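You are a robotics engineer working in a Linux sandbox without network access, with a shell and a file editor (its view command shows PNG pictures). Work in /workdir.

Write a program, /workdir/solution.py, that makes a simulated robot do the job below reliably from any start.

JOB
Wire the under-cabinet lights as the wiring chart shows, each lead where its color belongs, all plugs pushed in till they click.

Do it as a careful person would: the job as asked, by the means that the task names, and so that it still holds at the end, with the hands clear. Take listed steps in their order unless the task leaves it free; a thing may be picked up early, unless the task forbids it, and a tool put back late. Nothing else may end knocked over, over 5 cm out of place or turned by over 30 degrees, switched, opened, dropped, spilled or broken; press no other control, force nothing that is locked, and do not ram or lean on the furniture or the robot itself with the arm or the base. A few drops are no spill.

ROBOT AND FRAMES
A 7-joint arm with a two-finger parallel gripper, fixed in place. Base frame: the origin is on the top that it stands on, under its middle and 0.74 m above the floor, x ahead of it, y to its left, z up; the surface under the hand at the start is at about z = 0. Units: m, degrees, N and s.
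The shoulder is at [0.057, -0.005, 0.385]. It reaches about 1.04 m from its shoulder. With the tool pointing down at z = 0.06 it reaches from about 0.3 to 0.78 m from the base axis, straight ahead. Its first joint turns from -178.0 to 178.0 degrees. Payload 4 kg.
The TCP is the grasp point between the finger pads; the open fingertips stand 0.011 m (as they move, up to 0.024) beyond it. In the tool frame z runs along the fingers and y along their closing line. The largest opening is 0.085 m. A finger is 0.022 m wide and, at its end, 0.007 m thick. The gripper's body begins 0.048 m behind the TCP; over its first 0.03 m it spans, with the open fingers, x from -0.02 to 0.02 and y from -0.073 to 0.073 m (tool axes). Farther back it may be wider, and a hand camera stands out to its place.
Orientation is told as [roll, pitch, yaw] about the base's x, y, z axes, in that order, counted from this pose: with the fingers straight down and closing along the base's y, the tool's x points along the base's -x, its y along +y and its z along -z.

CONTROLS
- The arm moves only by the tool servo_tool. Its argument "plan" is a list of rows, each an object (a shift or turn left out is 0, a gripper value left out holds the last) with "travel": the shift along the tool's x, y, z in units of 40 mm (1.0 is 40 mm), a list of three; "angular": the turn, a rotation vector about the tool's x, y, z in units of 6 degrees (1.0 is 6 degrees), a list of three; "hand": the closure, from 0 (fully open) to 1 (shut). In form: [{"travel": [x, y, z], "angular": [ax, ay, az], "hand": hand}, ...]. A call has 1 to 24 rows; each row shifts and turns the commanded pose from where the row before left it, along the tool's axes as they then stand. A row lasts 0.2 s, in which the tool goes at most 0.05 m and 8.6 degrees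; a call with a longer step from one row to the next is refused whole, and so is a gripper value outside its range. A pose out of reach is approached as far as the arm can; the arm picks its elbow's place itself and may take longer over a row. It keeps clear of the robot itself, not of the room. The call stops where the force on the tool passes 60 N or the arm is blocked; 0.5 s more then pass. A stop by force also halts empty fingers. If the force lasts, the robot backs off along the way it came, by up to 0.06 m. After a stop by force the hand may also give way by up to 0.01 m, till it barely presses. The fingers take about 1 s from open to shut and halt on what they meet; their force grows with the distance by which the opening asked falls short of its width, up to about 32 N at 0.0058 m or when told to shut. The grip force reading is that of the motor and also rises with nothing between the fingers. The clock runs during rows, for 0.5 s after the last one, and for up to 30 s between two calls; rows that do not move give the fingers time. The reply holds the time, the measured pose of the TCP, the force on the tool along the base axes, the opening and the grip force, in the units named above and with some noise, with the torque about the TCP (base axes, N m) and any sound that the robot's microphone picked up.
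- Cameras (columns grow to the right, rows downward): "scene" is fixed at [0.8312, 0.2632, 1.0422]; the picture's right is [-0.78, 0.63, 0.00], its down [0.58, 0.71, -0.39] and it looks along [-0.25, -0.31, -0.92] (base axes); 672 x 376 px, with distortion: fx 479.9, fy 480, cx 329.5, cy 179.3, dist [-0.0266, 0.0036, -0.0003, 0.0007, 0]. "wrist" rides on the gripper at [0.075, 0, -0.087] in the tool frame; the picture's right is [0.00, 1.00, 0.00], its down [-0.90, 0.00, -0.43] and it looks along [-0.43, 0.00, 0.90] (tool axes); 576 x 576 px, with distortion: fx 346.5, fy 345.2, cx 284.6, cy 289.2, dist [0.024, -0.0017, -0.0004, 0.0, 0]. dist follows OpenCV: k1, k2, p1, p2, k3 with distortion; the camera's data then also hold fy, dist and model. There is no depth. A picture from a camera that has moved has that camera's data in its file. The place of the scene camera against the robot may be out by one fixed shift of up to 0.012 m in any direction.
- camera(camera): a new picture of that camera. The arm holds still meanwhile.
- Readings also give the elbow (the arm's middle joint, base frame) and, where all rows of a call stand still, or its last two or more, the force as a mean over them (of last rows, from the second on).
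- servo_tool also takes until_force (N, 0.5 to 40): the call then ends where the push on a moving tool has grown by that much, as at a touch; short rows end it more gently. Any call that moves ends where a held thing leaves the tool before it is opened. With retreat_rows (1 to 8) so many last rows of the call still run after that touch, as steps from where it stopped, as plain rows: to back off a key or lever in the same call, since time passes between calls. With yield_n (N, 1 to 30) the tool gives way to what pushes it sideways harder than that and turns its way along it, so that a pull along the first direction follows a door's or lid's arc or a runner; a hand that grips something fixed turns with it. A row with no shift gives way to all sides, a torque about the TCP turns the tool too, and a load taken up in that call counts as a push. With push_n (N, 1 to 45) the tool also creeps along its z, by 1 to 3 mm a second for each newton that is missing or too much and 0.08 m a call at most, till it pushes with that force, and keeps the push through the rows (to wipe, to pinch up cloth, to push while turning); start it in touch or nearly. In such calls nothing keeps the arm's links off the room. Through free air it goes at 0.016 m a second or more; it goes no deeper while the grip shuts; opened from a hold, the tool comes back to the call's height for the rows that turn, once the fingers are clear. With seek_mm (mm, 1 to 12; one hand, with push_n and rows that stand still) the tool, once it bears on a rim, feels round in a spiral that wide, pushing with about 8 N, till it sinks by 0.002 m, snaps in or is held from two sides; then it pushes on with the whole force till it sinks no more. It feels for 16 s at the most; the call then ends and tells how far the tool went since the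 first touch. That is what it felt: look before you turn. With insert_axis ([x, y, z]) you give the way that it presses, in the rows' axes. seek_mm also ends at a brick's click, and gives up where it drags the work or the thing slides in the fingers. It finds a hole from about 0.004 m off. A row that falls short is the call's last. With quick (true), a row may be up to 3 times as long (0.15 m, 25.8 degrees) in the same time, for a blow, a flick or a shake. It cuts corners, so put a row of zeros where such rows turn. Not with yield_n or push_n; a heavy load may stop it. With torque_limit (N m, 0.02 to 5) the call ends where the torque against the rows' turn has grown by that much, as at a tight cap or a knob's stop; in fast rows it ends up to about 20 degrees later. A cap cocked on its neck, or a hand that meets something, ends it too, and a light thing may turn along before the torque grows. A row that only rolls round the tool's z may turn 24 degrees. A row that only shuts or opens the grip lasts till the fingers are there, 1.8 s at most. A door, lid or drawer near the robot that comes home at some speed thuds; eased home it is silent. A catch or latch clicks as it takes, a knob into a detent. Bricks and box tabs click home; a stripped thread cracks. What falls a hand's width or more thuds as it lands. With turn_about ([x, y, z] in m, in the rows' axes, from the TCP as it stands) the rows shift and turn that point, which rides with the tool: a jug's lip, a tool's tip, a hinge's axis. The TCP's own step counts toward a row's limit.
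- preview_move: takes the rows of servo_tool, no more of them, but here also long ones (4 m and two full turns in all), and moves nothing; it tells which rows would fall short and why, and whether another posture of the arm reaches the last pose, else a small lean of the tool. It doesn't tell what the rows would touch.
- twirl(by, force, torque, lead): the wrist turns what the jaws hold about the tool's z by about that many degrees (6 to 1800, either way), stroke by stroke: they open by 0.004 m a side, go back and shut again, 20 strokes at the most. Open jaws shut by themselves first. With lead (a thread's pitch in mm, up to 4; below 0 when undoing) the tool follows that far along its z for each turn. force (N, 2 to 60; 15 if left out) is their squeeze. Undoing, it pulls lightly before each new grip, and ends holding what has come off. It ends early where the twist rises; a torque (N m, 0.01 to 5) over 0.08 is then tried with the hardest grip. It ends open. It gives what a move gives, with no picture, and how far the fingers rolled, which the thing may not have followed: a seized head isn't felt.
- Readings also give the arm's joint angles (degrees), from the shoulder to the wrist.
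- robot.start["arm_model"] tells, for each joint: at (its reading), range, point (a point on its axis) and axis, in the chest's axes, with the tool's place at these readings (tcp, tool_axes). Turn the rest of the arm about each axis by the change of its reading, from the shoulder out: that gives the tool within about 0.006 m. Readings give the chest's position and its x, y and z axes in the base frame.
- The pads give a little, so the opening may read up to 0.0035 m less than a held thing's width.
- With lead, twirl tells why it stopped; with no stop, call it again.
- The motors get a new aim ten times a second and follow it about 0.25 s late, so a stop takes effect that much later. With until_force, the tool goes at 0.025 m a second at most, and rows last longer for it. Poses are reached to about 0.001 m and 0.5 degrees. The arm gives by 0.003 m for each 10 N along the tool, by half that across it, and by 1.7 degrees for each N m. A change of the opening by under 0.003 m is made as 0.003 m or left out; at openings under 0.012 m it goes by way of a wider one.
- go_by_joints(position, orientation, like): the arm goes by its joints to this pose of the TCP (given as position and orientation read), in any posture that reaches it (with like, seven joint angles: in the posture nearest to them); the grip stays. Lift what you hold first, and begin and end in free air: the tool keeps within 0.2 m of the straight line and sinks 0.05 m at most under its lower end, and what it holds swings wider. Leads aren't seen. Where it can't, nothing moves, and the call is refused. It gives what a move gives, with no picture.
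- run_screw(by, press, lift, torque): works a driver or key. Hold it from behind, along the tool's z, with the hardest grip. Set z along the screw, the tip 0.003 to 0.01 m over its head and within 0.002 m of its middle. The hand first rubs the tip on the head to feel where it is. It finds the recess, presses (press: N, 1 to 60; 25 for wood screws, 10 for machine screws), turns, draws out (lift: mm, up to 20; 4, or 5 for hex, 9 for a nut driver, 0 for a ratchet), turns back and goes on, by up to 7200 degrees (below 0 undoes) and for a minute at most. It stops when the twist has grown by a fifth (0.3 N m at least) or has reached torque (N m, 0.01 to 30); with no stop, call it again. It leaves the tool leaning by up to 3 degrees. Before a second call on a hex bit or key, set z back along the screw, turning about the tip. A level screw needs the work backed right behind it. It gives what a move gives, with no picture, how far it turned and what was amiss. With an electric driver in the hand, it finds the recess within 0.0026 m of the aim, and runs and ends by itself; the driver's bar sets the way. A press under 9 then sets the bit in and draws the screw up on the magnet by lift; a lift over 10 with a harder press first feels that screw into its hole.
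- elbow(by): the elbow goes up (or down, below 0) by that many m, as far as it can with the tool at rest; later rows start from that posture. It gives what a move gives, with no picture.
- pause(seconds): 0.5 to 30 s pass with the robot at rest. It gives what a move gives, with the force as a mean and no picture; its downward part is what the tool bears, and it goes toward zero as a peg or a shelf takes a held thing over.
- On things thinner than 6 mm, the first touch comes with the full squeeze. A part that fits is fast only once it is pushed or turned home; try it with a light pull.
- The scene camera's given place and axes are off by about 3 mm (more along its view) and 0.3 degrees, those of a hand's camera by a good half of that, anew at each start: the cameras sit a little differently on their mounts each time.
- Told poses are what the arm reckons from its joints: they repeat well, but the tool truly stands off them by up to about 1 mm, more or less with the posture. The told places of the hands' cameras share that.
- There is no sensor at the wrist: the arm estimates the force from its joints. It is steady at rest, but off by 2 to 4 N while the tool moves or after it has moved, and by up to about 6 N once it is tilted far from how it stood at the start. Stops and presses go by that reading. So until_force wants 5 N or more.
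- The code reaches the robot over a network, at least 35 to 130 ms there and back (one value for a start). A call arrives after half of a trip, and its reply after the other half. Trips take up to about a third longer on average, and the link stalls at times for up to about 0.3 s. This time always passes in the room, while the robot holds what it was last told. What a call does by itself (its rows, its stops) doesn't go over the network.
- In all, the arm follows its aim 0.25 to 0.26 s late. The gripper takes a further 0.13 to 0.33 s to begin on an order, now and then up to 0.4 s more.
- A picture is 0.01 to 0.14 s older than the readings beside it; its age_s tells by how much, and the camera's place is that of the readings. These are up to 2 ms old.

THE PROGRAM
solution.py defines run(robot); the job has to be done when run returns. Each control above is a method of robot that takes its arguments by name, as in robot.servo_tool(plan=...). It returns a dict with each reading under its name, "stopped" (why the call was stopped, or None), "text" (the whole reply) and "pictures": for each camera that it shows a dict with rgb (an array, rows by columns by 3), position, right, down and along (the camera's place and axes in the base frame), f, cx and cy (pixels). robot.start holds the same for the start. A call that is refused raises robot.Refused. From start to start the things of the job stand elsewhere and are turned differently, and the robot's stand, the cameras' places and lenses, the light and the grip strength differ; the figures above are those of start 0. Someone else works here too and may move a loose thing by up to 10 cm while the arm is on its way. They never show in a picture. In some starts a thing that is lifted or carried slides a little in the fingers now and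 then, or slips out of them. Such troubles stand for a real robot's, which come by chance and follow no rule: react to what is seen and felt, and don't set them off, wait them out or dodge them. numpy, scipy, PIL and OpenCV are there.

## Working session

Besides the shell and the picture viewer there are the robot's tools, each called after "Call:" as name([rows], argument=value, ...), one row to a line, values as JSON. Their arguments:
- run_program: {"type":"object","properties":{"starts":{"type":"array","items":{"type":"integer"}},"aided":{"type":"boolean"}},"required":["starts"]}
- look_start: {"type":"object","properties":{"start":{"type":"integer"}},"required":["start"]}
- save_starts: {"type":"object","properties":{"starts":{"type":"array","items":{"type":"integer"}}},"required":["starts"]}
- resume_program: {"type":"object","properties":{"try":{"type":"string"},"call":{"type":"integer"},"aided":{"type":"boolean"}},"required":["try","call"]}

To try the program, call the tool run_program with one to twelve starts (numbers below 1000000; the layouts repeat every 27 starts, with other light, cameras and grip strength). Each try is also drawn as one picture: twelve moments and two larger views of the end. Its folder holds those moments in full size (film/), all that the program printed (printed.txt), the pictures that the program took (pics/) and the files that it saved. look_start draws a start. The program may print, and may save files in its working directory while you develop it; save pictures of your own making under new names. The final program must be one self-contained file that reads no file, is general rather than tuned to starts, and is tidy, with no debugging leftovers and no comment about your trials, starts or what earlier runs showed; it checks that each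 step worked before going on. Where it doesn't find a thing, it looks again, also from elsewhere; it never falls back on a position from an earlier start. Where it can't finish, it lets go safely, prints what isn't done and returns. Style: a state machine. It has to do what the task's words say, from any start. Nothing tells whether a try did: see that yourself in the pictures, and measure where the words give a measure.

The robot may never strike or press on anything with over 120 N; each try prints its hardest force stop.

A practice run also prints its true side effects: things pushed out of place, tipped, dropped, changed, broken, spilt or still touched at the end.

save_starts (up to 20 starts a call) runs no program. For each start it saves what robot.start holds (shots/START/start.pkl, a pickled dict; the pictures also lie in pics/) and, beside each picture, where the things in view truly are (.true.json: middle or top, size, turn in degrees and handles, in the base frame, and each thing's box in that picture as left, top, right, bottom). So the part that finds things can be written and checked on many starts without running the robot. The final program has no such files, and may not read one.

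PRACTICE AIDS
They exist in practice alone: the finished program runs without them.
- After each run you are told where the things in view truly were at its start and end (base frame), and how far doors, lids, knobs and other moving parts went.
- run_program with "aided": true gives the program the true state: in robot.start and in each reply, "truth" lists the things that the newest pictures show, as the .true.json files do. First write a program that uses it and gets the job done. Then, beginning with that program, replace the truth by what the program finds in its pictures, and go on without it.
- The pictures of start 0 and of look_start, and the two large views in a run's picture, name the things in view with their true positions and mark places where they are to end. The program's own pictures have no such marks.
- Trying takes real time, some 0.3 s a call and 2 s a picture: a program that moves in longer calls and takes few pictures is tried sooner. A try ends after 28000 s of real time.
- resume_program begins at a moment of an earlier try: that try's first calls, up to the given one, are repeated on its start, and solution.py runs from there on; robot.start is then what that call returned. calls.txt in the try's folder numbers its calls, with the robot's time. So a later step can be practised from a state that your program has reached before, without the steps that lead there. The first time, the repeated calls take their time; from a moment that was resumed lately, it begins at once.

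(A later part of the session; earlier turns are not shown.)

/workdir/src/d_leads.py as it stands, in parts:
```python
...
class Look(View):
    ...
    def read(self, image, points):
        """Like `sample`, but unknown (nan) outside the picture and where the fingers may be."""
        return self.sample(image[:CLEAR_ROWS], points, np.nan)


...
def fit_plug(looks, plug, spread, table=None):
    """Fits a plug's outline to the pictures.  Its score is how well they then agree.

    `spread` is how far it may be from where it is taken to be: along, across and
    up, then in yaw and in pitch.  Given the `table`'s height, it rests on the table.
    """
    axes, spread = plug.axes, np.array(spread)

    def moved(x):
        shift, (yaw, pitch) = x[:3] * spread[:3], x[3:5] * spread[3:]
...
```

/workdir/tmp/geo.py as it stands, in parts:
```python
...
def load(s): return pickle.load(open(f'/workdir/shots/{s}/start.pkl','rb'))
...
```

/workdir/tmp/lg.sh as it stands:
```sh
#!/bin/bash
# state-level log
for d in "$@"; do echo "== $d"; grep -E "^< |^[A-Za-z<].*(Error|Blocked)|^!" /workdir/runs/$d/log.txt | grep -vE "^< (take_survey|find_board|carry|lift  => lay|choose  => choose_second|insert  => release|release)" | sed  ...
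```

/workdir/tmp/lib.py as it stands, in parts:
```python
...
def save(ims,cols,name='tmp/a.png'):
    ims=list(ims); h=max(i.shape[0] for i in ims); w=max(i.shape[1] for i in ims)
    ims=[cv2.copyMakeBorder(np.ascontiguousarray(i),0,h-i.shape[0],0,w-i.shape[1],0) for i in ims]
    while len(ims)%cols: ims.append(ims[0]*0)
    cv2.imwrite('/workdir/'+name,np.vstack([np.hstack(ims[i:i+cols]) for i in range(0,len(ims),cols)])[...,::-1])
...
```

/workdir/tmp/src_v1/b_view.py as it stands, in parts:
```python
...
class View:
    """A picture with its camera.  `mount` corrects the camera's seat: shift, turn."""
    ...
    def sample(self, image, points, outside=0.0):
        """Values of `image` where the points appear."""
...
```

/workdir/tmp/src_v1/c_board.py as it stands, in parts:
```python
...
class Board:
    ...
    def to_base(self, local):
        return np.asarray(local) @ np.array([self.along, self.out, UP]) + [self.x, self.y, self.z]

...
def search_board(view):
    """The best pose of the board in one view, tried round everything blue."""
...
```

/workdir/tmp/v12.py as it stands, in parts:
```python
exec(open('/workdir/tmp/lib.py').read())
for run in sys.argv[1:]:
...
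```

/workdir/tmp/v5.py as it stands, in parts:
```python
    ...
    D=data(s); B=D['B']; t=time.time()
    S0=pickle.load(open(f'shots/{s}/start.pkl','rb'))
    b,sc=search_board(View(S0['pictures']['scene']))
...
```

Call:
run_program(starts=[36,38,40,42,44,46,47,49,50,52,48,41])

```text
start 36: the program ran to its end; ended at 693 s after 311 calls; force stops 0; side effects: none; picture: runs/024_start36/film.png
truly, at the start (base frame, m): black lead middle [0.613, -0.143, 0.003]; black plug middle [0.742, -0.249, 0.007], turned -153.0 degrees; black plug middle [0.484, -0.037, 0.007], turned -160.0 degrees; blue lead middle [0.624, -0.097, 0.003]; blue plug middle [0.753, -0.206, 0.007], turned -169.0 degrees; blue plug middle [0.495, 0.013, 0.007], turned -178.0 degrees; red lead middle [0.646, -0.025, 0.003]; red plug middle [0.758, -0.148, 0.007], turned -168.0 degrees; red plug middle [0.533, 0.098, 0.007], turned -157.0 degrees; yellow lead middle [0.43, 0.233, 0.003]; yellow plug middle [0.56, 0.127, 0.007], turned 72.0 degrees; yellow plug middle [0.301, 0.338, 0.007], turned 70.0 degrees; yellow lead middle [0.299, 0.252, 0.003]; yellow plug middle [0.411, 0.129, 0.007], turned 66.0 degrees; yellow plug middle [0.187, 0.376, 0.007], turned 62.0 degrees; yellow lead middle [0.25, 0.228, 0.003]
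truly, at the end (base frame, m): black lead middle [0.627, -0.1, 0.016]; black plug middle [0.621, -0.213, 0.032], turned 3.0 degrees; black plug middle [0.526, -0.118, 0.032], turned -144.0 degrees; blue lead middle [0.591, -0.06, 0.018]; blue plug middle [0.496, -0.091, 0.032], turned 12.0 degrees; blue plug middle [0.57, -0.165, 0.032], turned -161.0 degrees; red lead middle [0.465, 0.057, 0.018]; red plug middle [0.469, -0.061, 0.032], turned 18.0 degrees; red plug middle [0.356, 0.052, 0.032], turned -53.0 degrees; yellow lead middle [0.267, 0.252, 0.02]; yellow plug middle [0.144, 0.264, 0.033], turned 42.0 degrees; yellow plug middle [0.271, 0.137, 0.033], turned -146.0 degrees; yellow lead middle [0.325, 0.203, 0.016]; yellow plug middle [0.215, 0.193, 0.033], turned 41.0 degrees; yellow plug middle [0.299, 0.108, 0.032], turned 161.0 degrees; yellow lead middle [0.437, 0.091, 0.017]
seated 12 calls 311 t 692.9 mishaps 0 seeks 0 refused 0 pops 0 {}

start 38: the program ran to its end; ended at 790 s after 352 calls; force stops 0; side effects: none; picture: runs/024_start38/film.png
truly, at the start (base frame, m): black lead middle [0.352, -0.101, 0.003]; black plug middle [0.225, -0.209, 0.007], turned 141.0 degrees; black plug middle [0.479, 0.007, 0.007], turned 100.0 degrees; blue lead middle [0.321, -0.178, 0.003]; blue plug middle [0.221, -0.313, 0.007], turned 105.0 degrees; blue plug middle [0.414, -0.039, 0.007], turned 60.0 degrees; red lead middle [0.524, -0.161, 0.003]; red plug middle [0.424, -0.295, 0.007], turned 113.0 degrees; red plug middle [0.624, -0.028, 0.007], turned 124.0 degrees; yellow lead middle [0.708, 0.084, 0.003]; yellow plug middle [0.578, -0.02, 0.007], turned -30.0 degrees; yellow plug middle [0.838, 0.189, 0.007], turned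 -32.0 degrees; yellow lead middle [0.634, 0.202, 0.003]; yellow plug middle [0.527, 0.075, 0.007], turned -16.0 degrees; yellow plug middle [0.742, 0.329, 0.007], turned -21.0 degrees; yellow lead middle [0.783, 0.006, 0.003]
truly, at the end (base frame, m): black lead middle [0.394, -0.132, 0.016]; black plug middle [0.282, -0.126, 0.033], turned -123.0 degrees; black plug middle [0.377, -0.031, 0.032], turned 107.0 degrees; blue lead middle [0.43, -0.101, 0.018]; blue plug middle [0.33, -0.075, 0.032], turned -135.0 degrees; blue plug middle [0.404, -0.001, 0.032], turned -135.0 degrees; red lead middle [0.553, 0.03, 0.019]; red plug middle [0.547, 0.139, 0.032], turned -30.0 degrees; red plug middle [0.434, 0.026, 0.032], turned 154.0 degrees; yellow lead middle [0.699, 0.171, 0.016]; yellow plug middle [0.603, 0.195, 0.032], turned -37.0 degrees; yellow plug middle [0.688, 0.28, 0.032], turned -168.0 degrees; yellow lead middle [0.585, 0.057, 0.016]; yellow plug middle [0.575, 0.167, 0.032], turned -26.0 degrees; yellow plug middle [0.49, 0.082, 0.032], turned 40.0 degrees; yellow lead middle [0.747, 0.23, 0.016]
seated 12 calls 352 t 790.4 mishaps 0 seeks 0 refused 0 pops 1 {'inspect>take_survey': 2, 'inspect>unplug': 1, 'unplug>lift': 1}

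start 40: the program ran to its end; ended at 718 s after 333 calls; force stops 0; side effects: none; picture: runs/024_start40/film.png
truly, at the start (base frame, m): black lead middle [0.706, -0.245, 0.003]; black plug middle [0.84, -0.344, 0.007], turned -150.0 degrees; black plug middle [0.572, -0.145, 0.007], turned -157.0 degrees; blue lead middle [0.644, -0.052, 0.003]; blue plug middle [0.722, -0.202, 0.007], turned 159.0 degrees; blue plug middle [0.566, 0.098, 0.007], turned -83.0 degrees; red lead middle [0.732, -0.064, 0.003]; red plug middle [0.818, -0.207, 0.007], turned -179.0 degrees; red plug middle [0.646, 0.079, 0.007], turned -168.0 degrees; yellow lead middle [0.489, 0.118, 0.005]; yellow plug middle [0.635, 0.036, 0.008], turned 155.0 degrees; yellow plug middle [0.352, 0.212, 0.007], turned 82.0 degrees; yellow lead middle [0.356, 0.092, 0.003]; yellow plug middle [0.494, -0.001, 0.007], turned 78.0 degrees; yellow plug middle [0.218, 0.185, 0.007], turned 81.0 degrees; yellow lead middle [0.576, 0.221, 0.003]
truly, at the end (base frame, m): black lead middle [0.698, -0.172, 0.016]; black plug middle [0.596, -0.188, 0.032], turned -54.0 degrees; black plug middle [0.692, -0.284, 0.032], turned -174.0 degrees; blue lead middle [0.667, -0.14, 0.015]; blue plug middle [0.641, -0.236, 0.032], turned -27.0 degrees; blue plug middle [0.566, -0.162, 0.032], turned 145.0 degrees; red lead middle [0.536, -0.013, 0.018]; red plug middle [0.427, -0.019, 0.032], turned 34.0 degrees; red plug middle [0.54, -0.132, 0.032], turned 156.0 degrees; yellow lead middle [0.389, 0.14, 0.018]; yellow plug middle [0.286, 0.123, 0.033], turned 135.0 degrees; yellow plug middle [0.37, 0.038, 0.032], turned 135.0 degrees; yellow lead middle [0.509, 0.02, 0.017];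 yellow plug middle [0.483, -0.075, 0.032], turned 29.0 degrees; yellow plug middle [0.398, 0.01, 0.032], turned -153.0 degrees; yellow lead middle [0.338, 0.179, 0.018]
seated 12 calls 333 t 717.9 mishaps 0 seeks 0 refused 0 pops 0 {'insert>level': 1, 'level>release': 1, 'inspect>take_survey': 1, 'choose>tow': 1}

start 42: the program ran to its end; ended at 677 s after 313 calls; force stops 0; side effects: none; picture: runs/024_start42/film.png
truly, at the start (base frame, m): black lead middle [0.397, -0.068, 0.003]; black plug middle [0.271, -0.177, 0.007], turned 132.0 degrees; black plug middle [0.524, 0.041, 0.007], turned 93.0 degrees; blue lead middle [0.308, -0.161, 0.004]; blue plug middle [0.206, -0.296, 0.007], turned 82.0 degrees; blue plug middle [0.403, -0.023, 0.007], turned 58.0 degrees; red lead middle [0.499, -0.166, 0.003]; red plug middle [0.428, -0.317, 0.007], turned 125.0 degrees; red plug middle [0.569, -0.016, 0.007], turned 135.0 degrees; yellow lead middle [0.683, 0.208, 0.003]; yellow plug middle [0.554, 0.102, 0.007], turned -29.0 degrees; yellow plug middle [0.811, 0.314, 0.007], turned -31.0 degrees; yellow lead middle [0.781, 0.1, 0.005]; yellow plug middle [0.673, -0.03, 0.007], turned -74.0 degrees; yellow plug middle [0.899, 0.215, 0.007], turned 61.0 degrees; yellow lead middle [0.759, 0.007, 0.003]
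truly, at the end (base frame, m): black lead middle [0.395, -0.131, 0.018]; black plug middle [0.282, -0.126, 0.032], turned -135.0 degrees; black plug middle [0.377, -0.031, 0.031], turned -43.0 degrees; blue lead middle [0.436, -0.094, 0.016]; blue plug middle [0.404, -0.001, 0.032], turned -92.0 degrees; blue plug middle [0.33, -0.075, 0.032], turned 86.0 degrees; red lead middle [0.553, 0.03, 0.019]; red plug middle [0.547, 0.139, 0.032], turned 133.0 degrees; red plug middle [0.434, 0.026, 0.033], turned 142.0 degrees; yellow lead middle [0.587, 0.058, 0.016]; yellow plug middle [0.575, 0.167, 0.032], turned 128.0 degrees; yellow plug middle [0.49, 0.082, 0.032], turned 141.0 degrees; yellow lead middle [0.698, 0.171, 0.018]; yellow plug middle [0.688, 0.28, 0.032], turned -120.0 degrees; yellow plug middle [0.603, 0.195, 0.033], turned 161.0 degrees; yellow lead middle [0.747, 0.229, 0.017]
seated 12 calls 313 t 677.0 mishaps 0 seeks 1 refused 0 pops 0 {'insert>seek': 1, 'seek>release': 1}

start 44: the program ran to its end; ended at 824 s after 387 calls; force stops 0; side effects: none; picture: runs/024_start44/film.png
truly, at the start (base frame, m): black lead middle [0.647, -0.226, 0.003]; black plug middle [0.771, -0.337, 0.007], turned -155.0 degrees; black plug middle [0.523, -0.114, 0.007], turned -163.0 degrees; blue lead middle [0.586, -0.102, 0.003]; blue plug middle [0.743, -0.162, 0.007], turned -49.0 degrees; blue plug middle [0.435, -0.026, 0.007], turned -114.0 degrees; red lead middle [0.77, -0.234, 0.003]; red plug middle [0.895, -0.344, 0.007], turned -117.0 degrees; red plug middle [0.646, -0.121, 0.007], turned 136.0 degrees; yellow lead middle [0.367, 0.111, 0.003]; yellow plug middle [0.479, -0.013, 0.007], turned 64.0 degrees; yellow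 plug middle [0.256, 0.235, 0.007], turned 61.0 degrees; yellow lead middle [0.538, 0.168, 0.003]; yellow plug middle [0.634, 0.032, 0.007], turned 59.0 degrees; yellow plug middle [0.442, 0.305, 0.007], turned 55.0 degrees; yellow lead middle [0.457, 0.101, 0.003]
truly, at the end (base frame, m): black lead middle [0.7, -0.172, 0.018]; black plug middle [0.692, -0.284, 0.032], turned -32.0 degrees; black plug middle [0.596, -0.188, 0.032], turned -176.0 degrees; blue lead middle [0.647, -0.124, 0.02]; blue plug middle [0.642, -0.235, 0.032], turned -37.0 degrees; blue plug middle [0.566, -0.162, 0.032], turned 121.0 degrees; red lead middle [0.536, -0.014, 0.017]; red plug middle [0.427, -0.019, 0.033], turned 63.0 degrees; red plug middle [0.54, -0.132, 0.032], turned -104.0 degrees; yellow lead middle [0.506, 0.024, 0.017]; yellow plug middle [0.398, 0.01, 0.032], turned 25.0 degrees; yellow plug middle [0.483, -0.075, 0.032], turned 23.0 degrees; yellow lead middle [0.339, 0.179, 0.02]; yellow plug middle [0.342, 0.066, 0.033], turned 46.0 degrees; yellow plug middle [0.215, 0.193, 0.033], turned -135.0 degrees; yellow lead middle [0.394, 0.134, 0.016]
seated 12 calls 387 t 824.3 mishaps 0 seeks 1 refused 0 pops 0 {'insert>seek': 1, 'seek>level': 1, 'level>release': 2, 'insert>level': 1, 'inspect>take_survey': 3, 'choose>tow': 2}

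start 46: the program ran to its end; ended at 712 s after 333 calls; force stops 0; side effects: none; picture: runs/024_start46/film.png
truly, at the start (base frame, m): black lead middle [0.402, -0.039, 0.003]; black plug middle [0.306, -0.175, 0.007], turned 126.0 degrees; black plug middle [0.499, 0.096, 0.007], turned 20.0 degrees; blue lead middle [0.397, -0.139, 0.003]; blue plug middle [0.267, -0.246, 0.007], turned 90.0 degrees; blue plug middle [0.528, -0.031, 0.007], turned 81.0 degrees; red lead middle [0.549, -0.152, 0.003]; red plug middle [0.44, -0.277, 0.007], turned 109.0 degrees; red plug middle [0.658, -0.026, 0.007], turned 119.0 degrees; yellow lead middle [0.618, 0.147, 0.003]; yellow plug middle [0.503, 0.026, 0.007], turned -22.0 degrees; yellow plug middle [0.732, 0.268, 0.007], turned -24.0 degrees; yellow lead middle [0.729, 0.227, 0.003]; yellow plug middle [0.622, 0.099, 0.007], turned -16.0 degrees; yellow plug middle [0.836, 0.355, 0.007], turned -20.0 degrees; yellow lead middle [0.753, 0.142, 0.003]
truly, at the end (base frame, m): black lead middle [0.394, -0.132, 0.016]; black plug middle [0.377, -0.031, 0.032], turned -31.0 degrees; black plug middle [0.282, -0.126, 0.033], turned 55.0 degrees; blue lead middle [0.436, -0.094, 0.016]; blue plug middle [0.404, -0.001, 0.032], turned -37.0 degrees; blue plug middle [0.33, -0.075, 0.032], turned -20.0 degrees; red lead middle [0.553, 0.03, 0.019]; red plug middle [0.547, 0.139, 0.032], turned 101.0 degrees; red plug middle [0.434, 0.026, 0.032], turned 169.0 degrees; yellow lead middle [0.585, 0.058, 0.014]; yellow plug middle [0.575, 0.167, 0.031], turned 139.0 degrees; yellow plug middle [0.49, 0.082, 0.032], turned 137.0 degrees; yellow lead middle [0.701, 0.173, 0.016]; yellow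 plug middle [0.689, 0.281, 0.032], turned 51.0 degrees; yellow plug middle [0.603, 0.195, 0.032], turned 145.0 degrees; yellow lead middle [0.747, 0.23, 0.016]
seated 12 calls 333 t 712.3 mishaps 0 seeks 0 refused 0 pops 0 {'inspect>take_survey': 1, 'choose>tow': 1}

start 47: the program ran to its end; ended at 853 s after 401 calls; force stops 0; side effects: none; picture: runs/024_start47/film.png
truly, at the start (base frame, m): black lead middle [0.347, -0.081, 0.003]; black plug middle [0.239, -0.208, 0.007], turned 116.0 degrees; black plug middle [0.455, 0.046, 0.007], turned 109.0 degrees; blue lead middle [0.387, -0.158, 0.003]; blue plug middle [0.262, -0.271, 0.007], turned 93.0 degrees; blue plug middle [0.513, -0.044, 0.007], turned 84.0 degrees; red lead middle [0.401, -0.217, 0.003]; red plug middle [0.289, -0.34, 0.007], turned 107.0 degrees; red plug middle [0.513, -0.093, 0.007], turned 118.0 degrees; yellow lead middle [0.713, 0.097, 0.003]; yellow plug middle [0.57, 0.012, 0.007], turned -37.0 degrees; yellow plug middle [0.856, 0.183, 0.007], turned -40.0 degrees; yellow lead middle [0.673, 0.251, 0.003]; yellow plug middle [0.551, 0.138, 0.007], turned -23.0 degrees; yellow plug middle [0.796, 0.365, 0.007], turned -28.0 degrees; yellow lead middle [0.714, 0.174, 0.003]
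truly, at the end (base frame, m): black lead middle [0.394, -0.132, 0.017]; black plug middle [0.377, -0.031, 0.033], turned -111.0 degrees; black plug middle [0.282, -0.126, 0.033], turned 58.0 degrees; blue lead middle [0.436, -0.094, 0.016]; blue plug middle [0.404, -0.001, 0.032], turned -43.0 degrees; blue plug middle [0.33, -0.075, 0.032], turned 52.0 degrees; red lead middle [0.553, 0.029, 0.02]; red plug middle [0.547, 0.139, 0.033], turned -22.0 degrees; red plug middle [0.434, 0.026, 0.033], turned 149.0 degrees; yellow lead middle [0.747, 0.229, 0.016]; yellow plug middle [0.759, 0.351, 0.032], turned 44.0 degrees; yellow plug middle [0.632, 0.224, 0.032], turned 146.0 degrees; yellow lead middle [0.699, 0.17, 0.016]; yellow plug middle [0.603, 0.195, 0.032], turned -14.0 degrees; yellow plug middle [0.688, 0.28, 0.032], turned -142.0 degrees; yellow lead middle [0.587, 0.058, 0.016]
seated 12 calls 401 t 852.8 mishaps 0 seeks 0 refused 0 pops 0 {'choose_second_end>take_survey': 1, 'inspect>take_survey': 4, 'choose>tow': 3}

start 49: the program ran to its end; ended at 674 s after 313 calls; force stops 0; side effects: none; picture: runs/024_start49/film.png
truly, at the start (base frame, m): black lead middle [0.708, -0.236, 0.003]; black plug middle [0.831, -0.349, 0.007], turned -156.0 degrees; black plug middle [0.586, -0.123, 0.007], turned -163.0 degrees; blue lead middle [0.66, -0.15, 0.003]; blue plug middle [0.784, -0.265, 0.007], turned -173.0 degrees; blue plug middle [0.535, -0.036, 0.007], turned 177.0 degrees; red lead middle [0.766, -0.163, 0.003]; red plug middle [0.871, -0.293, 0.007], turned -171.0 degrees; red plug middle [0.661, -0.034, 0.007], turned -161.0 degrees; yellow lead middle [0.314, 0.127, 0.003]; yellow plug middle [0.413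, -0.007, 0.007], turned 58.0 degrees; yellow plug middle [0.214, 0.261, 0.007], turned 56.0 degrees; yellow lead middle [0.476, 0.198, 0.005]; yellow plug middle [0.592, 0.075, 0.007], turned -5.0 degrees; yellow plug middle [0.377, 0.33, 0.007], turned 128.0 degrees; yellow lead middle [0.569, 0.171, 0.003]
truly, at the end (base frame, m): black lead middle [0.697, -0.171, 0.017]; black plug middle [0.596, -0.188, 0.032], turned 32.0 degrees; black plug middle [0.692, -0.284, 0.033], turned 156.0 degrees; blue lead middle [0.661, -0.13, 0.017]; blue plug middle [0.641, -0.236, 0.032], turned -44.0 degrees; blue plug middle [0.566, -0.162, 0.032], turned 136.0 degrees; red lead middle [0.535, -0.013, 0.017]; red plug middle [0.54, -0.132, 0.032], turned 74.0 degrees; red plug middle [0.427, -0.019, 0.032], turned 15.0 degrees; yellow lead middle [0.508, 0.021, 0.016]; yellow plug middle [0.398, 0.01, 0.033], turned 49.0 degrees; yellow plug middle [0.483, -0.075, 0.032], turned 55.0 degrees; yellow lead middle [0.394, 0.133, 0.018]; yellow plug middle [0.286, 0.123, 0.033], turned 121.0 degrees; yellow plug middle [0.37, 0.038, 0.032], turned -127.0 degrees; yellow lead middle [0.338, 0.18, 0.021]
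seated 12 calls 313 t 674.2 mishaps 0 seeks 0 refused 0 pops 0 {}

start 50: the program ran to its end; ended at 693 s after 317 calls; force stops 0; side effects: none; picture: runs/024_start50/film.png
truly, at the start (base frame, m): black lead middle [0.577, -0.141, 0.003]; black plug middle [0.707, -0.245, 0.007], turned -152.0 degrees; black plug middle [0.447, -0.037, 0.007], turned -159.0 degrees; blue lead middle [0.655, -0.129, 0.003]; blue plug middle [0.774, -0.249, 0.007], turned -174.0 degrees; blue plug middle [0.536, -0.008, 0.007], turned 176.0 degrees; red lead middle [0.682, -0.074, 0.003]; red plug middle [0.805, -0.186, 0.007], turned -163.0 degrees; red plug middle [0.559, 0.038, 0.007], turned -152.0 degrees; yellow lead middle [0.269, 0.155, 0.003]; yellow plug middle [0.378, 0.029, 0.007], turned 63.0 degrees; yellow plug middle [0.159, 0.28, 0.007], turned 60.0 degrees; yellow lead middle [0.518, 0.204, 0.003]; yellow plug middle [0.667, 0.131, 0.007], turned 70.0 degrees; yellow plug middle [0.364, 0.271, 0.007], turned 73.0 degrees; yellow lead middle [0.467, 0.26, 0.003]
truly, at the end (base frame, m): black lead middle [0.662, -0.136, 0.016]; black plug middle [0.656, -0.248, 0.032], turned 11.0 degrees; black plug middle [0.561, -0.153, 0.032], turned -124.0 degrees; blue lead middle [0.626, -0.095, 0.018]; blue plug middle [0.531, -0.126, 0.032], turned 19.0 degrees; blue plug middle [0.605, -0.201, 0.032], turned 126.0 degrees; red lead middle [0.5, 0.023, 0.019]; red plug middle [0.504, -0.096, 0.032], turned 33.0 degrees; red plug middle [0.391, 0.017, 0.033], turned -127.0 degrees; yellow lead middle [0.471, 0.057, 0.015]; yellow plug middle [0.448, -0.04, 0.032], turned -65.0 degrees; yellow plug middle [0.363, 0.045, 0.032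], turned -55.0 degrees; yellow lead middle [0.302, 0.215, 0.016]; yellow plug middle [0.307, 0.101, 0.032], turned 120.0 degrees; yellow plug middle [0.179, 0.229, 0.032], turned 134.0 degrees; yellow lead middle [0.36, 0.169, 0.015]
seated 12 calls 317 t 693.2 mishaps 0 seeks 0 refused 0 pops 0 {'insert>level': 1, 'level>release': 1}

start 52: the program ran to its end; ended at 681 s after 314 calls; force stops 0; side effects: none; picture: runs/024_start52/film.png
truly, at the start (base frame, m): black lead middle [0.528, -0.071, 0.003]; black plug middle [0.662, -0.17, 0.007], turned -150.0 degrees; black plug middle [0.393, 0.027, 0.007], turned -157.0 degrees; blue lead middle [0.603, -0.187, 0.003]; blue plug middle [0.725, -0.303, 0.007], turned -173.0 degrees; blue plug middle [0.481, -0.07, 0.007], turned 178.0 degrees; red lead middle [0.638, -0.079, 0.003]; red plug middle [0.749, -0.203, 0.007], turned -168.0 degrees; red plug middle [0.527, 0.045, 0.007], turned -158.0 degrees; yellow lead middle [0.253, 0.236, 0.003]; yellow plug middle [0.364, 0.111, 0.007], turned 63.0 degrees; yellow plug middle [0.142, 0.36, 0.007], turned 61.0 degrees; yellow lead middle [0.45, 0.212, 0.003]; yellow plug middle [0.579, 0.106, 0.007], turned 62.0 degrees; yellow plug middle [0.321, 0.317, 0.007], turned 56.0 degrees; yellow lead middle [0.378, 0.32, 0.003]
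truly, at the end (base frame, m): black lead middle [0.627, -0.1, 0.016]; black plug middle [0.622, -0.213, 0.033], turned 41.0 degrees; black plug middle [0.526, -0.118, 0.032], turned -133.0 degrees; blue lead middle [0.591, -0.059, 0.018]; blue plug middle [0.57, -0.165, 0.032], turned -16.0 degrees; blue plug middle [0.496, -0.091, 0.032], turned -168.0 degrees; red lead middle [0.466, 0.057, 0.019]; red plug middle [0.469, -0.061, 0.032], turned 36.0 degrees; red plug middle [0.356, 0.052, 0.033], turned -76.0 degrees; yellow lead middle [0.437, 0.091, 0.017]; yellow plug middle [0.328, 0.08, 0.033], turned 111.0 degrees; yellow plug middle [0.413, -0.005, 0.033], turned -132.0 degrees; yellow lead middle [0.324, 0.204, 0.016]; yellow plug middle [0.215, 0.193, 0.033], turned 23.0 degrees; yellow plug middle [0.299, 0.108, 0.032], turned -39.0 degrees; yellow lead middle [0.267, 0.252, 0.018]
seated 12 calls 314 t 680.7 mishaps 0 seeks 0 refused 0 pops 0 {}

start 48: the program ran to its end; ended at 943 s after 432 calls; force stops 0; side effects: none; picture: runs/024_start48/film.png
truly, at the start (base frame, m): black lead middle [0.309, -0.122, 0.003]; black plug middle [0.189, -0.238, 0.007], turned 110.0 degrees; black plug middle [0.429, -0.007, 0.007], turned 103.0 degrees; blue lead middle [0.367, -0.165, 0.003]; blue plug middle [0.243, -0.28, 0.007], turned 94.0 degrees; blue plug middle [0.49, -0.049, 0.007], turned 85.0 degrees; red lead middle [0.476, -0.15, 0.003]; red plug middle [0.355, -0.265, 0.007], turned 103.0 degrees; red plug middle [0.596, -0.034, 0.007], turned 114.0 degrees; yellow lead middle [0.684, 0.273, 0.003]; yellow plug middle [0.561, 0.16, 0.007], turned -99.0 degrees; yellow plug middle [0.806, 0.387, 0.007], turned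 -43.0 degrees; yellow lead middle [0.595, 0.171, 0.004]; yellow plug middle [0.476, 0.054, 0.007], turned -66.0 degrees; yellow plug middle [0.717, 0.284, 0.007], turned 41.0 degrees; yellow lead middle [0.759, 0.037, 0.003]
truly, at the end (base frame, m): black lead middle [0.394, -0.132, 0.017]; black plug middle [0.377, -0.031, 0.033], turned -109.0 degrees; black plug middle [0.282, -0.126, 0.033], turned 54.0 degrees; blue lead middle [0.436, -0.094, 0.016]; blue plug middle [0.33, -0.075, 0.032], turned -124.0 degrees; blue plug middle [0.404, -0.001, 0.032], turned -96.0 degrees; red lead middle [0.552, 0.031, 0.016]; red plug middle [0.547, 0.139, 0.032], turned -8.0 degrees; red plug middle [0.434, 0.026, 0.032], turned 136.0 degrees; yellow lead middle [0.747, 0.231, 0.016]; yellow plug middle [0.632, 0.224, 0.032], turned 3.0 degrees; yellow plug middle [0.759, 0.351, 0.032], turned -132.0 degrees; yellow lead middle [0.7, 0.172, 0.016]; yellow plug middle [0.689, 0.28, 0.033], turned -10.0 degrees; yellow plug middle [0.603, 0.195, 0.033], turned 143.0 degrees; yellow lead middle [0.587, 0.058, 0.017]
seated 12 calls 432 t 943.2 mishaps 0 seeks 1 refused 0 pops 2 {'insert>seek': 1, 'seek>release': 1, 'inspect>take_survey': 5, 'choose>tow': 2, 'check>take_survey': 1, 'choose_second_end>unplug': 1, 'unplug>lift': 1}

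start 41: the program ran to its end; ended at 744 s after 331 calls; force stops 0; side effects: none; picture: runs/024_start41/film.png
truly, at the start (base frame, m): black lead middle [0.387, -0.048, 0.003]; black plug middle [0.293, -0.183, 0.007], turned 167.0 degrees; black plug middle [0.499, 0.076, 0.007], turned 152.0 degrees; blue lead middle [0.3, -0.113, 0.003]; blue plug middle [0.21, -0.253, 0.007], turned 105.0 degrees; blue plug middle [0.413, 0.012, 0.007], turned 77.0 degrees; red lead middle [0.431, -0.183, 0.003]; red plug middle [0.297, -0.282, 0.007], turned 96.0 degrees; red plug middle [0.565, -0.083, 0.007], turned 107.0 degrees; yellow lead middle [0.673, 0.238, 0.003]; yellow plug middle [0.555, 0.12, 0.007], turned -23.0 degrees; yellow plug middle [0.79, 0.357, 0.007], turned -25.0 degrees; yellow lead middle [0.7, 0.121, 0.003]; yellow plug middle [0.619, -0.025, 0.007], turned -5.0 degrees; yellow plug middle [0.781, 0.266, 0.007], turned -9.0 degrees; yellow lead middle [0.713, 0.029, 0.003]
truly, at the end (base frame, m): black lead middle [0.396, -0.129, 0.019]; black plug middle [0.377, -0.031, 0.033], turned -36.0 degrees; black plug middle [0.282, -0.126, 0.033], turned 56.0 degrees; blue lead middle [0.435, -0.094, 0.015]; blue plug middle [0.404, -0.001, 0.032], turned -91.0 degrees; blue plug middle [0.33, -0.075, 0.032], turned 46.0 degrees; red lead middle [0.552, 0.03, 0.017]; red plug middle [0.434, 0.026, 0.033], turned -26.0 degrees; red plug middle [0.547, 0.139, 0.032], turned 147.0 degrees; yellow lead middle [0.587, 0.058, 0.017]; yellow plug middle [0.575, 0.167, 0.032], turned -17.0 degrees; yellow plug middle [0.49, 0.082, 0.033], turned 132.0 degrees; yellow lead middle [0.697, 0.169, 0.029]; yellow plug middle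 [0.688, 0.28, 0.032], turned -24.0 degrees; yellow plug middle [0.604, 0.195, 0.033], turned 159.0 degrees; yellow lead middle [0.748, 0.229, 0.02]
seated 12 calls 331 t 744.0 mishaps 0 seeks 1 refused 0 pops 0 {'insert>seek': 1, 'seek>release': 1, 'inspect>take_survey': 1, 'choose>tow': 1}
```

View /workdir/runs/024_start41/film.png

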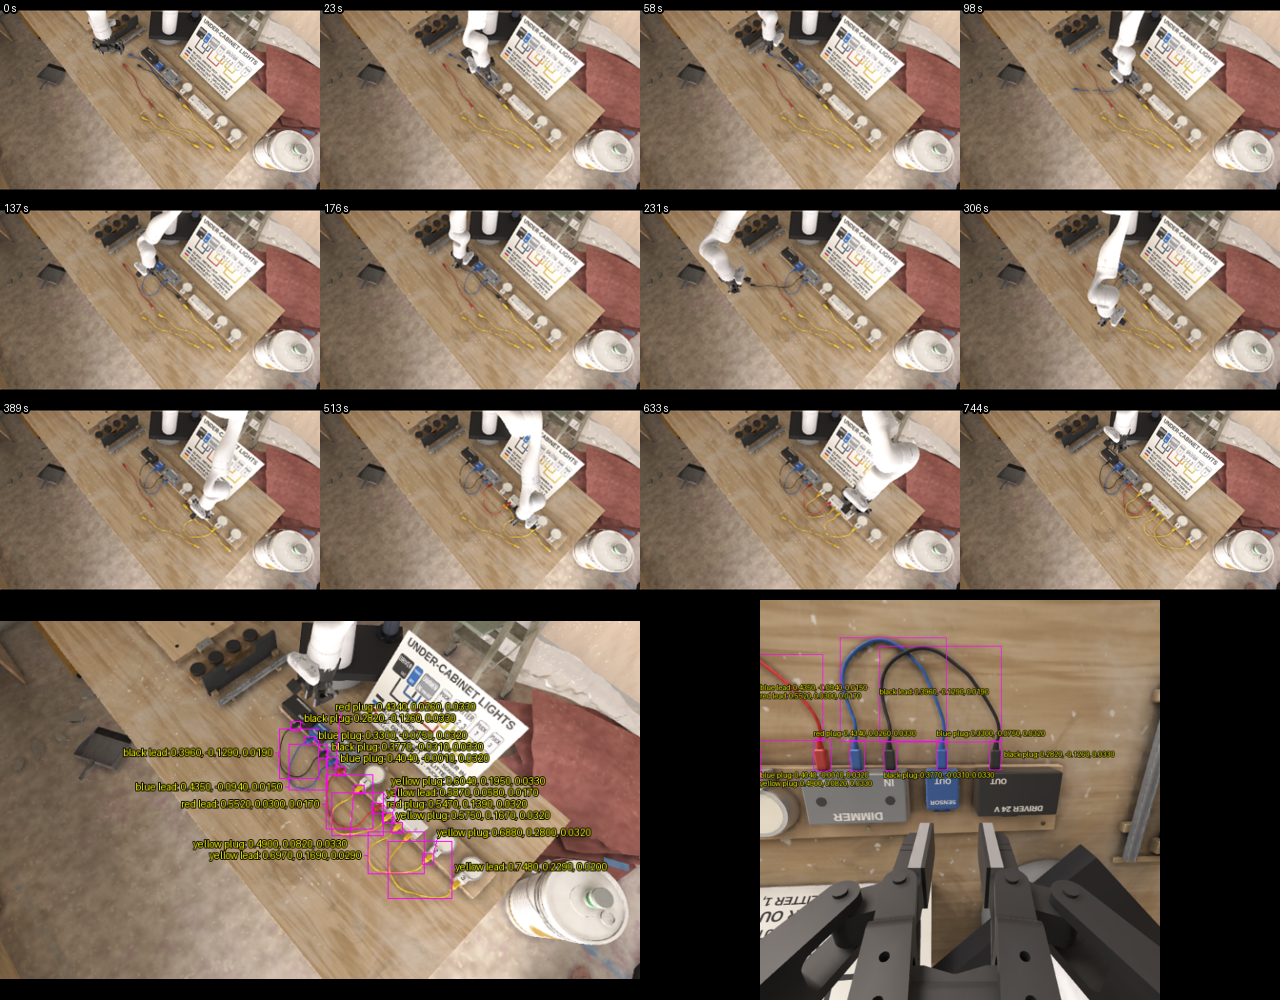

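View /workdir/start0/pics/000_scene.png

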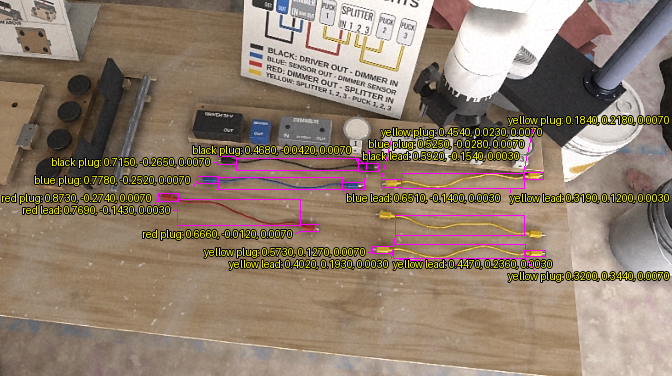

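```bash
cd /workdir && cat > tmp/v13.py <<'E'
exec(open('/workdir/tmp/lib.py').read())
ims=[]
for s in range(27):
    st=pickle.load(open(f'shots/{s}/start.pkl','rb')); v=View(st['pictures']['scene']); B,sc=search_board(v)
    # a plane leaning back behind the board
    u,h=np.meshgrid(np.linspace(0.30,-0.36,300)[::-1],np.linspace(0.36,-0.02,172))
    im=v.sample(v.rgb,B.to_base(np.dstack([u,-0.13-0.35*h,0.94*h])))
    cv2.putText(im,str(s),(2,14),0,0.5,(255,0,0),1); ims.append(im)
save(ims,5)
E
python tmp/v13.py
```

```text
(no output)
```

View /workdir/tmp/a.png

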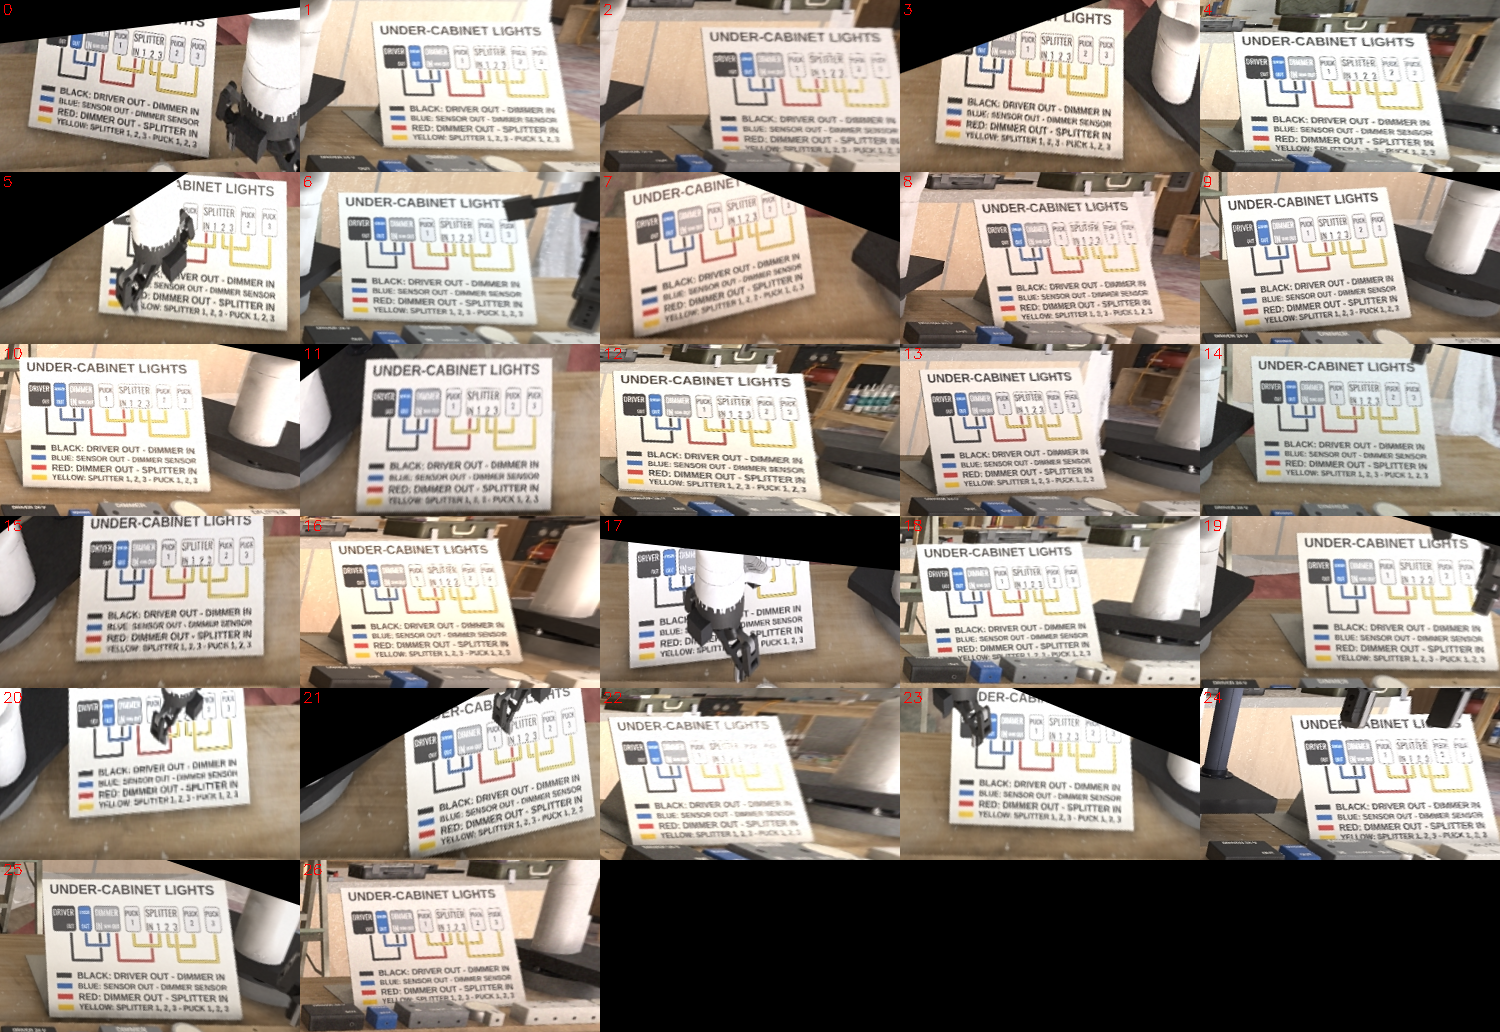

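```bash
cd /workdir && tmp/lg.sh 024_start48 024_start47 | grep -vE "^< (take |lay|seek|insert)" | cut -c1-140 | sed -E 's/choose_second_end/2nd/; s/ rise -?0//; s/ op 25 low [0-9.]+//'
```

```text
== 024_start48
< calibrate [-1.3 -0. -1.4 -0.4 -1.8 1.1] => take_survey
< choose black [-437.9 25.7 8. ] yaw 179 sc 78 -> None => inspect
< inspect black [-440. 26.5 6.5] yaw 179 sc 88 -> None cost 0.79 at [-436. 30.] => take
< 2nd black [-327.2 286. 8. ] yaw -136 sc 82 -> driver OUT bend -32 off [8. 6.] => inspect
< inspect black [-326.8 285.5 6.5] yaw -137 sc 87 -> driver OUT cost 0.35 at [-324. 283.] => take
< choose blue [-95.7 106. 8. ] yaw -1 sc 82 -> driver OUT => inspect
< inspect blue [-95.3 106.1 6.7] yaw -2 rise -1 sc 91 -> driver OUT cost 0.14 at [-99. 106.] => take
< 2nd blue [-289.4 281.3 8. ] yaw -140 sc 84 -> sensor OUT bend -36 off [5. 1.] => inspect
< inspect blue [-290. 281.9 6.5] yaw -140 sc 90 -> sensor OUT cost 0.14 at [-287. 279.] => take
< choose red [-339.9 162.6 8. ] yaw 178 sc 88 -> sensor OUT => inspect
< inspect red [-341.6 163.4 6.5] yaw 179 sc 89 -> sensor OUT cost 0.00 at [-340. 163.] => take
< 2nd red [-109.9 259.9 8. ] yaw -149 sc 84 -> dimmer OUT bend -51 off [ -5. -14.] => inspect
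< inspect red [-110.7 261.5 6.5] yaw -148 sc 83 -> dimmer OUT cost 0.00 at [-109. 261.] => take
< choose yellow [ -7.7 220.6 8. ] yaw 176 sc 86 -> dimmer OUT => inspect
< inspect yellow [ -8.6 221.9 6.5] yaw 176 sc 90 -> dimmer OUT cost 0.00 at [ -7. 222.] => take
< 2nd yellow [-45.3 285.4 8. ] yaw -140 sc 85 -> puck 1 bend -54 off [10. 6.] => inspect
< inspect yellow [-45.9 286.4 6.5] yaw -141 sc 83 -> puck 1 cost 0.00 at [-45. 285.] => take
< choose yellow [301.5 29.6 8. ] yaw -9 sc 76 -> puck 1 => inspect
< inspect yellow [302.5 29.8 6.5] yaw -8 sc 83 -> puck 1 cost 2.28 op 19 low 1.3 at [298. 32.] => take
< 2nd yellow [ 86.1 260.6 8. ] yaw -144 sc 85 -> splitter 2 bend -64 off [ 0. -6.] => inspect
< inspect yellow [ 85.5 262.4 6.5] yaw -144 sc 84 -> splitter 2 cost 0.00 at [ 87. 261.] => take
< choose yellow [435.3 19.6 8. ] yaw 2 sc 83 -> splitter 2 => inspect
< inspect yellow [436.9 20.6 7.3] yaw -2 rise 4 sc 85 -> splitter 2 => take_survey
< choose yellow [ -4.8 115.3 8. ] yaw 132 sc 65 -> splitter 2 => inspect
< inspect yellow [ -4.8 115.3 8. ] yaw 132 sc 65 -> splitter 2 => take_survey
< choose yellow [437.2 19.2 8. ] yaw -1 sc 87 -> splitter 2 => tow
< tow cost 2.51 op 0 low 4.0 at [246. 19.] => take_survey
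< choose yellow [377.7 19.4 8. ] yaw 7 sc 81 -> splitter 2 => inspect
< inspect yellow [379.2 20.7 7.1] yaw 4 rise 3 sc 85 -> splitter 2 => take_survey
< choose yellow [115.7 11.7 8. ] yaw -92 sc 79 -> splitter 2 => inspect
< inspect yellow [119.7 16.2 32.9] yaw 91 sc 71 -> splitter 2 => take_survey
< choose yellow [50.2 9.6 8. ] yaw 172 sc 85 -> splitter 2 => inspect
< inspect yellow [49.1 9.6 6.5] yaw 172 sc 86 -> splitter 2 => take_survey
< choose yellow [380. 19. 8.] yaw 5 sc 88 -> splitter 2 => tow
< tow cost 1.39 op 0 low 4.0 at [314. 20.] => take_survey
< check [-1.3, -1.4, -1.3, -0.7, -2.1, -2.0, -2.2, -3.1, None, -1.3] => take_survey
< 2nd yellow [ 2.1 10.7 8. ] yaw -16 sc 74 -> puck 2 bend -266 off None => unplug
< unplug => lift
< 2nd yellow [ 88. 265.8 8. ] yaw -146 sc 84 -> splitter 2 bend -56 off [ 2. -1.] => inspect
< inspect yellow [ 87. 267.3 6.7] yaw -146 rise -1 sc 84 -> splitter 2 cost 0.00 at [ 88. 267.] => take
< choose yellow [326.5 31.9 8. ] yaw 14 sc 84 -> splitter 2 => inspect
< inspect yellow [327.7 32.4 6.6] yaw 11 rise -1 sc 87 -> splitter 2 cost 1.55 at [323. 30.] => take
< 2nd yellow [140. 190.5 8. ] yaw -165 sc 85 -> splitter 3 bend -75 off [ 5. -30.] => inspect
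< inspect yellow [139.2 192.1 6.5] yaw -164 sc 86 -> splitter 3 cost 0.00 at [141. 192.] => take
< check [-1.3, -1.1, -1.1, -0.7, -1.7, -1.9, -2.1, -2.6, -1.5, -2.9, -2.6, -3.0] => finish
< finish => None
== 024_start47
< calibrate [ 0.4 1. -1.6 1.8 0.4 1.8] => take_survey
< choose black [-381.3 40. 8. ] yaw -176 sc 79 -> None => inspect
< inspect black [-382.8 40.6 6.5] yaw -175 sc 86 -> None cost 0.79 at [-378. 43.] => take
< 2nd black [-325.8 285.5 8. ] yaw -136 sc 82 -> driver OUT bend -38 off [9. 6.] => inspect
< inspect black [-326. 285.6 6.5] yaw -137 sc 85 -> driver OUT cost 0.35 at [-323. 283.] => take
< choose yellow [62.8 69.4 8. ] yaw 166 sc 84 -> driver OUT => inspect
< inspect yellow [60.6 69.8 6.5] yaw 167 sc 89 -> driver OUT cost 0.00 at [62. 70.] => take
< 2nd yellow [60.6 69.8 6.5] yaw 167 sc 89 -> puck 1 bend -5 off [ 115. -210.] => take_survey
< 2nd yellow [-49.2 285.8 8. ] yaw -136 sc 84 -> puck 1 bend -56 off [6. 6.] => inspect
< inspect yellow [-49.6 286.2 6.5] yaw -136 sc 83 -> puck 1 cost 0.00 at [-49. 285.] => take
< choose blue [-406.8 101.7 8. ] yaw 176 sc 82 -> puck 1 => inspect
< inspect blue [-408.8 102. 6.6] yaw 177 sc 92 -> puck 1 cost 0.14 at [-405. 102.] => take
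< 2nd blue [-295.1 274.8 8. ] yaw -143 sc 83 -> sensor OUT bend -43 off [-0. -5.] => inspect
< inspect blue [-296.1 275.5 6.5] yaw -142 sc 92 -> sensor OUT cost 0.14 at [-293. 273.] => take
< choose red [-435.1 168.5 8. ] yaw 180 sc 88 -> sensor OUT => inspect
< inspect red [-437. 169.3 6.5] yaw -178 sc 90 -> sensor OUT cost 0.00 at [-435. 169.] => take
< 2nd red [-103.4 267.4 8. ] yaw -148 sc 82 -> dimmer OUT bend -44 off [ -9. -12.] => inspect
< inspect red [-104.4 267.8 6.5] yaw -146 sc 79 -> dimmer OUT cost 0.00 at [-103. 267.] => take
< choose yellow [ 7.1 120.1 8. ] yaw 168 sc 75 -> dimmer OUT => inspect
< inspect yellow [ 5.8 119.5 6.6] yaw 166 sc 86 -> dimmer OUT => take_survey
< choose yellow [412.7 28. 8. ] yaw 1 sc 78 -> dimmer OUT => inspect
< inspect yellow [414.2 28.5 6.7] yaw -1 rise 1 sc 79 -> dimmer OUT => take_survey
< choose yellow [90.6 17.1 8. ] yaw -173 sc 63 -> dimmer OUT => inspect
< inspect yellow [81.8 17.1 6.5] yaw 178 sc 91 -> dimmer OUT => take_survey
< choose yellow [ 6.5 119.7 8. ] yaw 167 sc 77 -> dimmer OUT => tow
< tow cost 0.68 op 16 low -0.3 at [ 91. 152.] => take_survey
< choose yellow [ 38.8 144. 8. ] yaw 137 sc 78 -> dimmer OUT => inspect
< inspect yellow [ 31. 136.2 6.9] yaw 129 rise -2 sc 83 -> dimmer OUT => take_survey
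< choose yellow [412.9 28.1 8. ] yaw 1 sc 80 -> dimmer OUT => tow
< tow cost 2.16 op 0 low 3.9 at [314. 18.] => take_survey
< choose yellow [353.5 31.5 8. ] yaw 8 sc 81 -> dimmer OUT => inspect
< inspect yellow [354.4 31.2 6.5] yaw 4 sc 84 -> dimmer OUT cost 0.56 at [348. 32.] => take
< 2nd yellow [ 89.1 265.4 8. ] yaw -145 sc 84 -> splitter 2 bend -59 off [ 3. -2.] => inspect
< inspect yellow [ 88.7 266.4 6.7] yaw -145 rise -1 sc 83 -> splitter 2 cost 0.00 at [ 90. 266.] => take
< choose yellow [ 39.8 144.2 8. ] yaw 137 sc 78 -> splitter 2 => tow
< tow cost 0.23 op 16 low -0.3 at [ 64. 176.] => take_survey
< choose yellow [ 32.8 178.5 8. ] yaw 129 sc 78 -> splitter 2 => inspect
< inspect yellow [ 32. 179.3 6.5] yaw 128 sc 88 -> splitter 2 cost 0.64 at [ 33. 180.] => take
< 2nd yellow [149.4 209.1 8. ] yaw -163 sc 85 -> splitter 3 bend -83 off [ 15. -12.] => inspect
< inspect yellow [148.8 210.4 6.6] yaw -163 sc 85 -> splitter 3 cost 0.00 at [150. 210.] => take
< check [-0.5, -0.6, -2.2, -1.6, -0.2, 0.0, -1.7, -1.3, -2.6, -2.5, -2.6, -2.5] => finish
< finish => None
```

```bash
cd /workdir && cat tmp/sv.py; grep -c "^< take_survey" runs/024_start48/log.txt; python tmp/sv.py 024_start48 12 17 -0.05 0.48; awk '/^> tow/{c++} c==2{print} /^< tow/{if(c==2)exit}' runs/024_start48/log.txt | cut -c1-150 | sed -E 's/ j \[[^]]*\]//'
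```

```text
# surveys of a run, rectified: RUN first last [u0 u1] 
exec(open('/workdir/tmp/lib.py').read())
R=Run(sys.argv[1]); a,b=int(sys.argv[2]),int(sys.argv[3])
ur=(float(sys.argv[4]),float(sys.argv[5])) if len(sys.argv)>5 else (-0.5,0.5)
res=(ur[1]-ur[0])/ (620 if ur[1]-ur[0]>0.6 else 400)
ims=[];k=0;p0=0
for name,n,npic,st in R.states:
    if name=='take_survey' and npic>p0:
        if a<=k<b:
            Ls=[View(R.pics[i],R.mount) for i in range(p0,npic)]
            u,nn=np.meshgrid(np.arange(ur[0],ur[1],res),np.arange(-0.04,0.31,res))
            P=R.B.to_base(np.dstack([u,nn,0*u+0.006]))
            d=np.array([np.linalg.norm((P-L.origin)[...,:2],axis=-1)+(L.project(P)[...,1]>CLEAR_ROWS)+(L.project(P)[...,1]<0) for L in Ls]).argmin(0)
            S=np.array([L.sample(L.rgb,P) for L in Ls]); im=np.take_along_axis(S,d[None,...,None],0)[0].copy()
            cv2.putText(im,f'{k} call{n}',(3,im.shape[0]-4),0,0.45,(0,0,0),1); ims.append(im)
        k+=1
    p0=npic
print(k,'surveys')
save(ims,2 if ur[1]-ur[0]>0.6 else 3)
23
21 surveys
> tow
    call 325 go_by_joints 0 {} t 721.4 pos [0.7178, 0.2986, 0.1595] F [1.5, 1.7, 1.1] op 0.024  
    call 326 servo_tool 5 {} t 723.0 pos [0.7172, 0.2991, 0.0487] F [-0.6, 2.1, -0.2] op 0.0  
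    call 327 servo_tool 12 {'until_force': 6.0} t 726.3 pos [0.7183, 0.2993, 0.0278] F [2.0, 2.1, 3.4] op 0.0  stopped i
    call 328 servo_tool 2 {} t 727.4 pos [0.7182, 0.2993, 0.0276] F [0.7, 1.7, 5.2] op 0.0  
    call 329 servo_tool 12 {} t 730.4 pos [0.6913, 0.246, 0.0276] F [-0.4, 6.3, 3.9] op 0.0 pop 
    call 330 servo_tool 3 {} t 731.6 pos [0.6908, 0.2445, 0.0756] F [-0.4, -0.3, 1.0] op 0.0  
< tow  cost 1.39 op 0 low 4.0 at [314.  20.] => take_survey cpu 0.1
```

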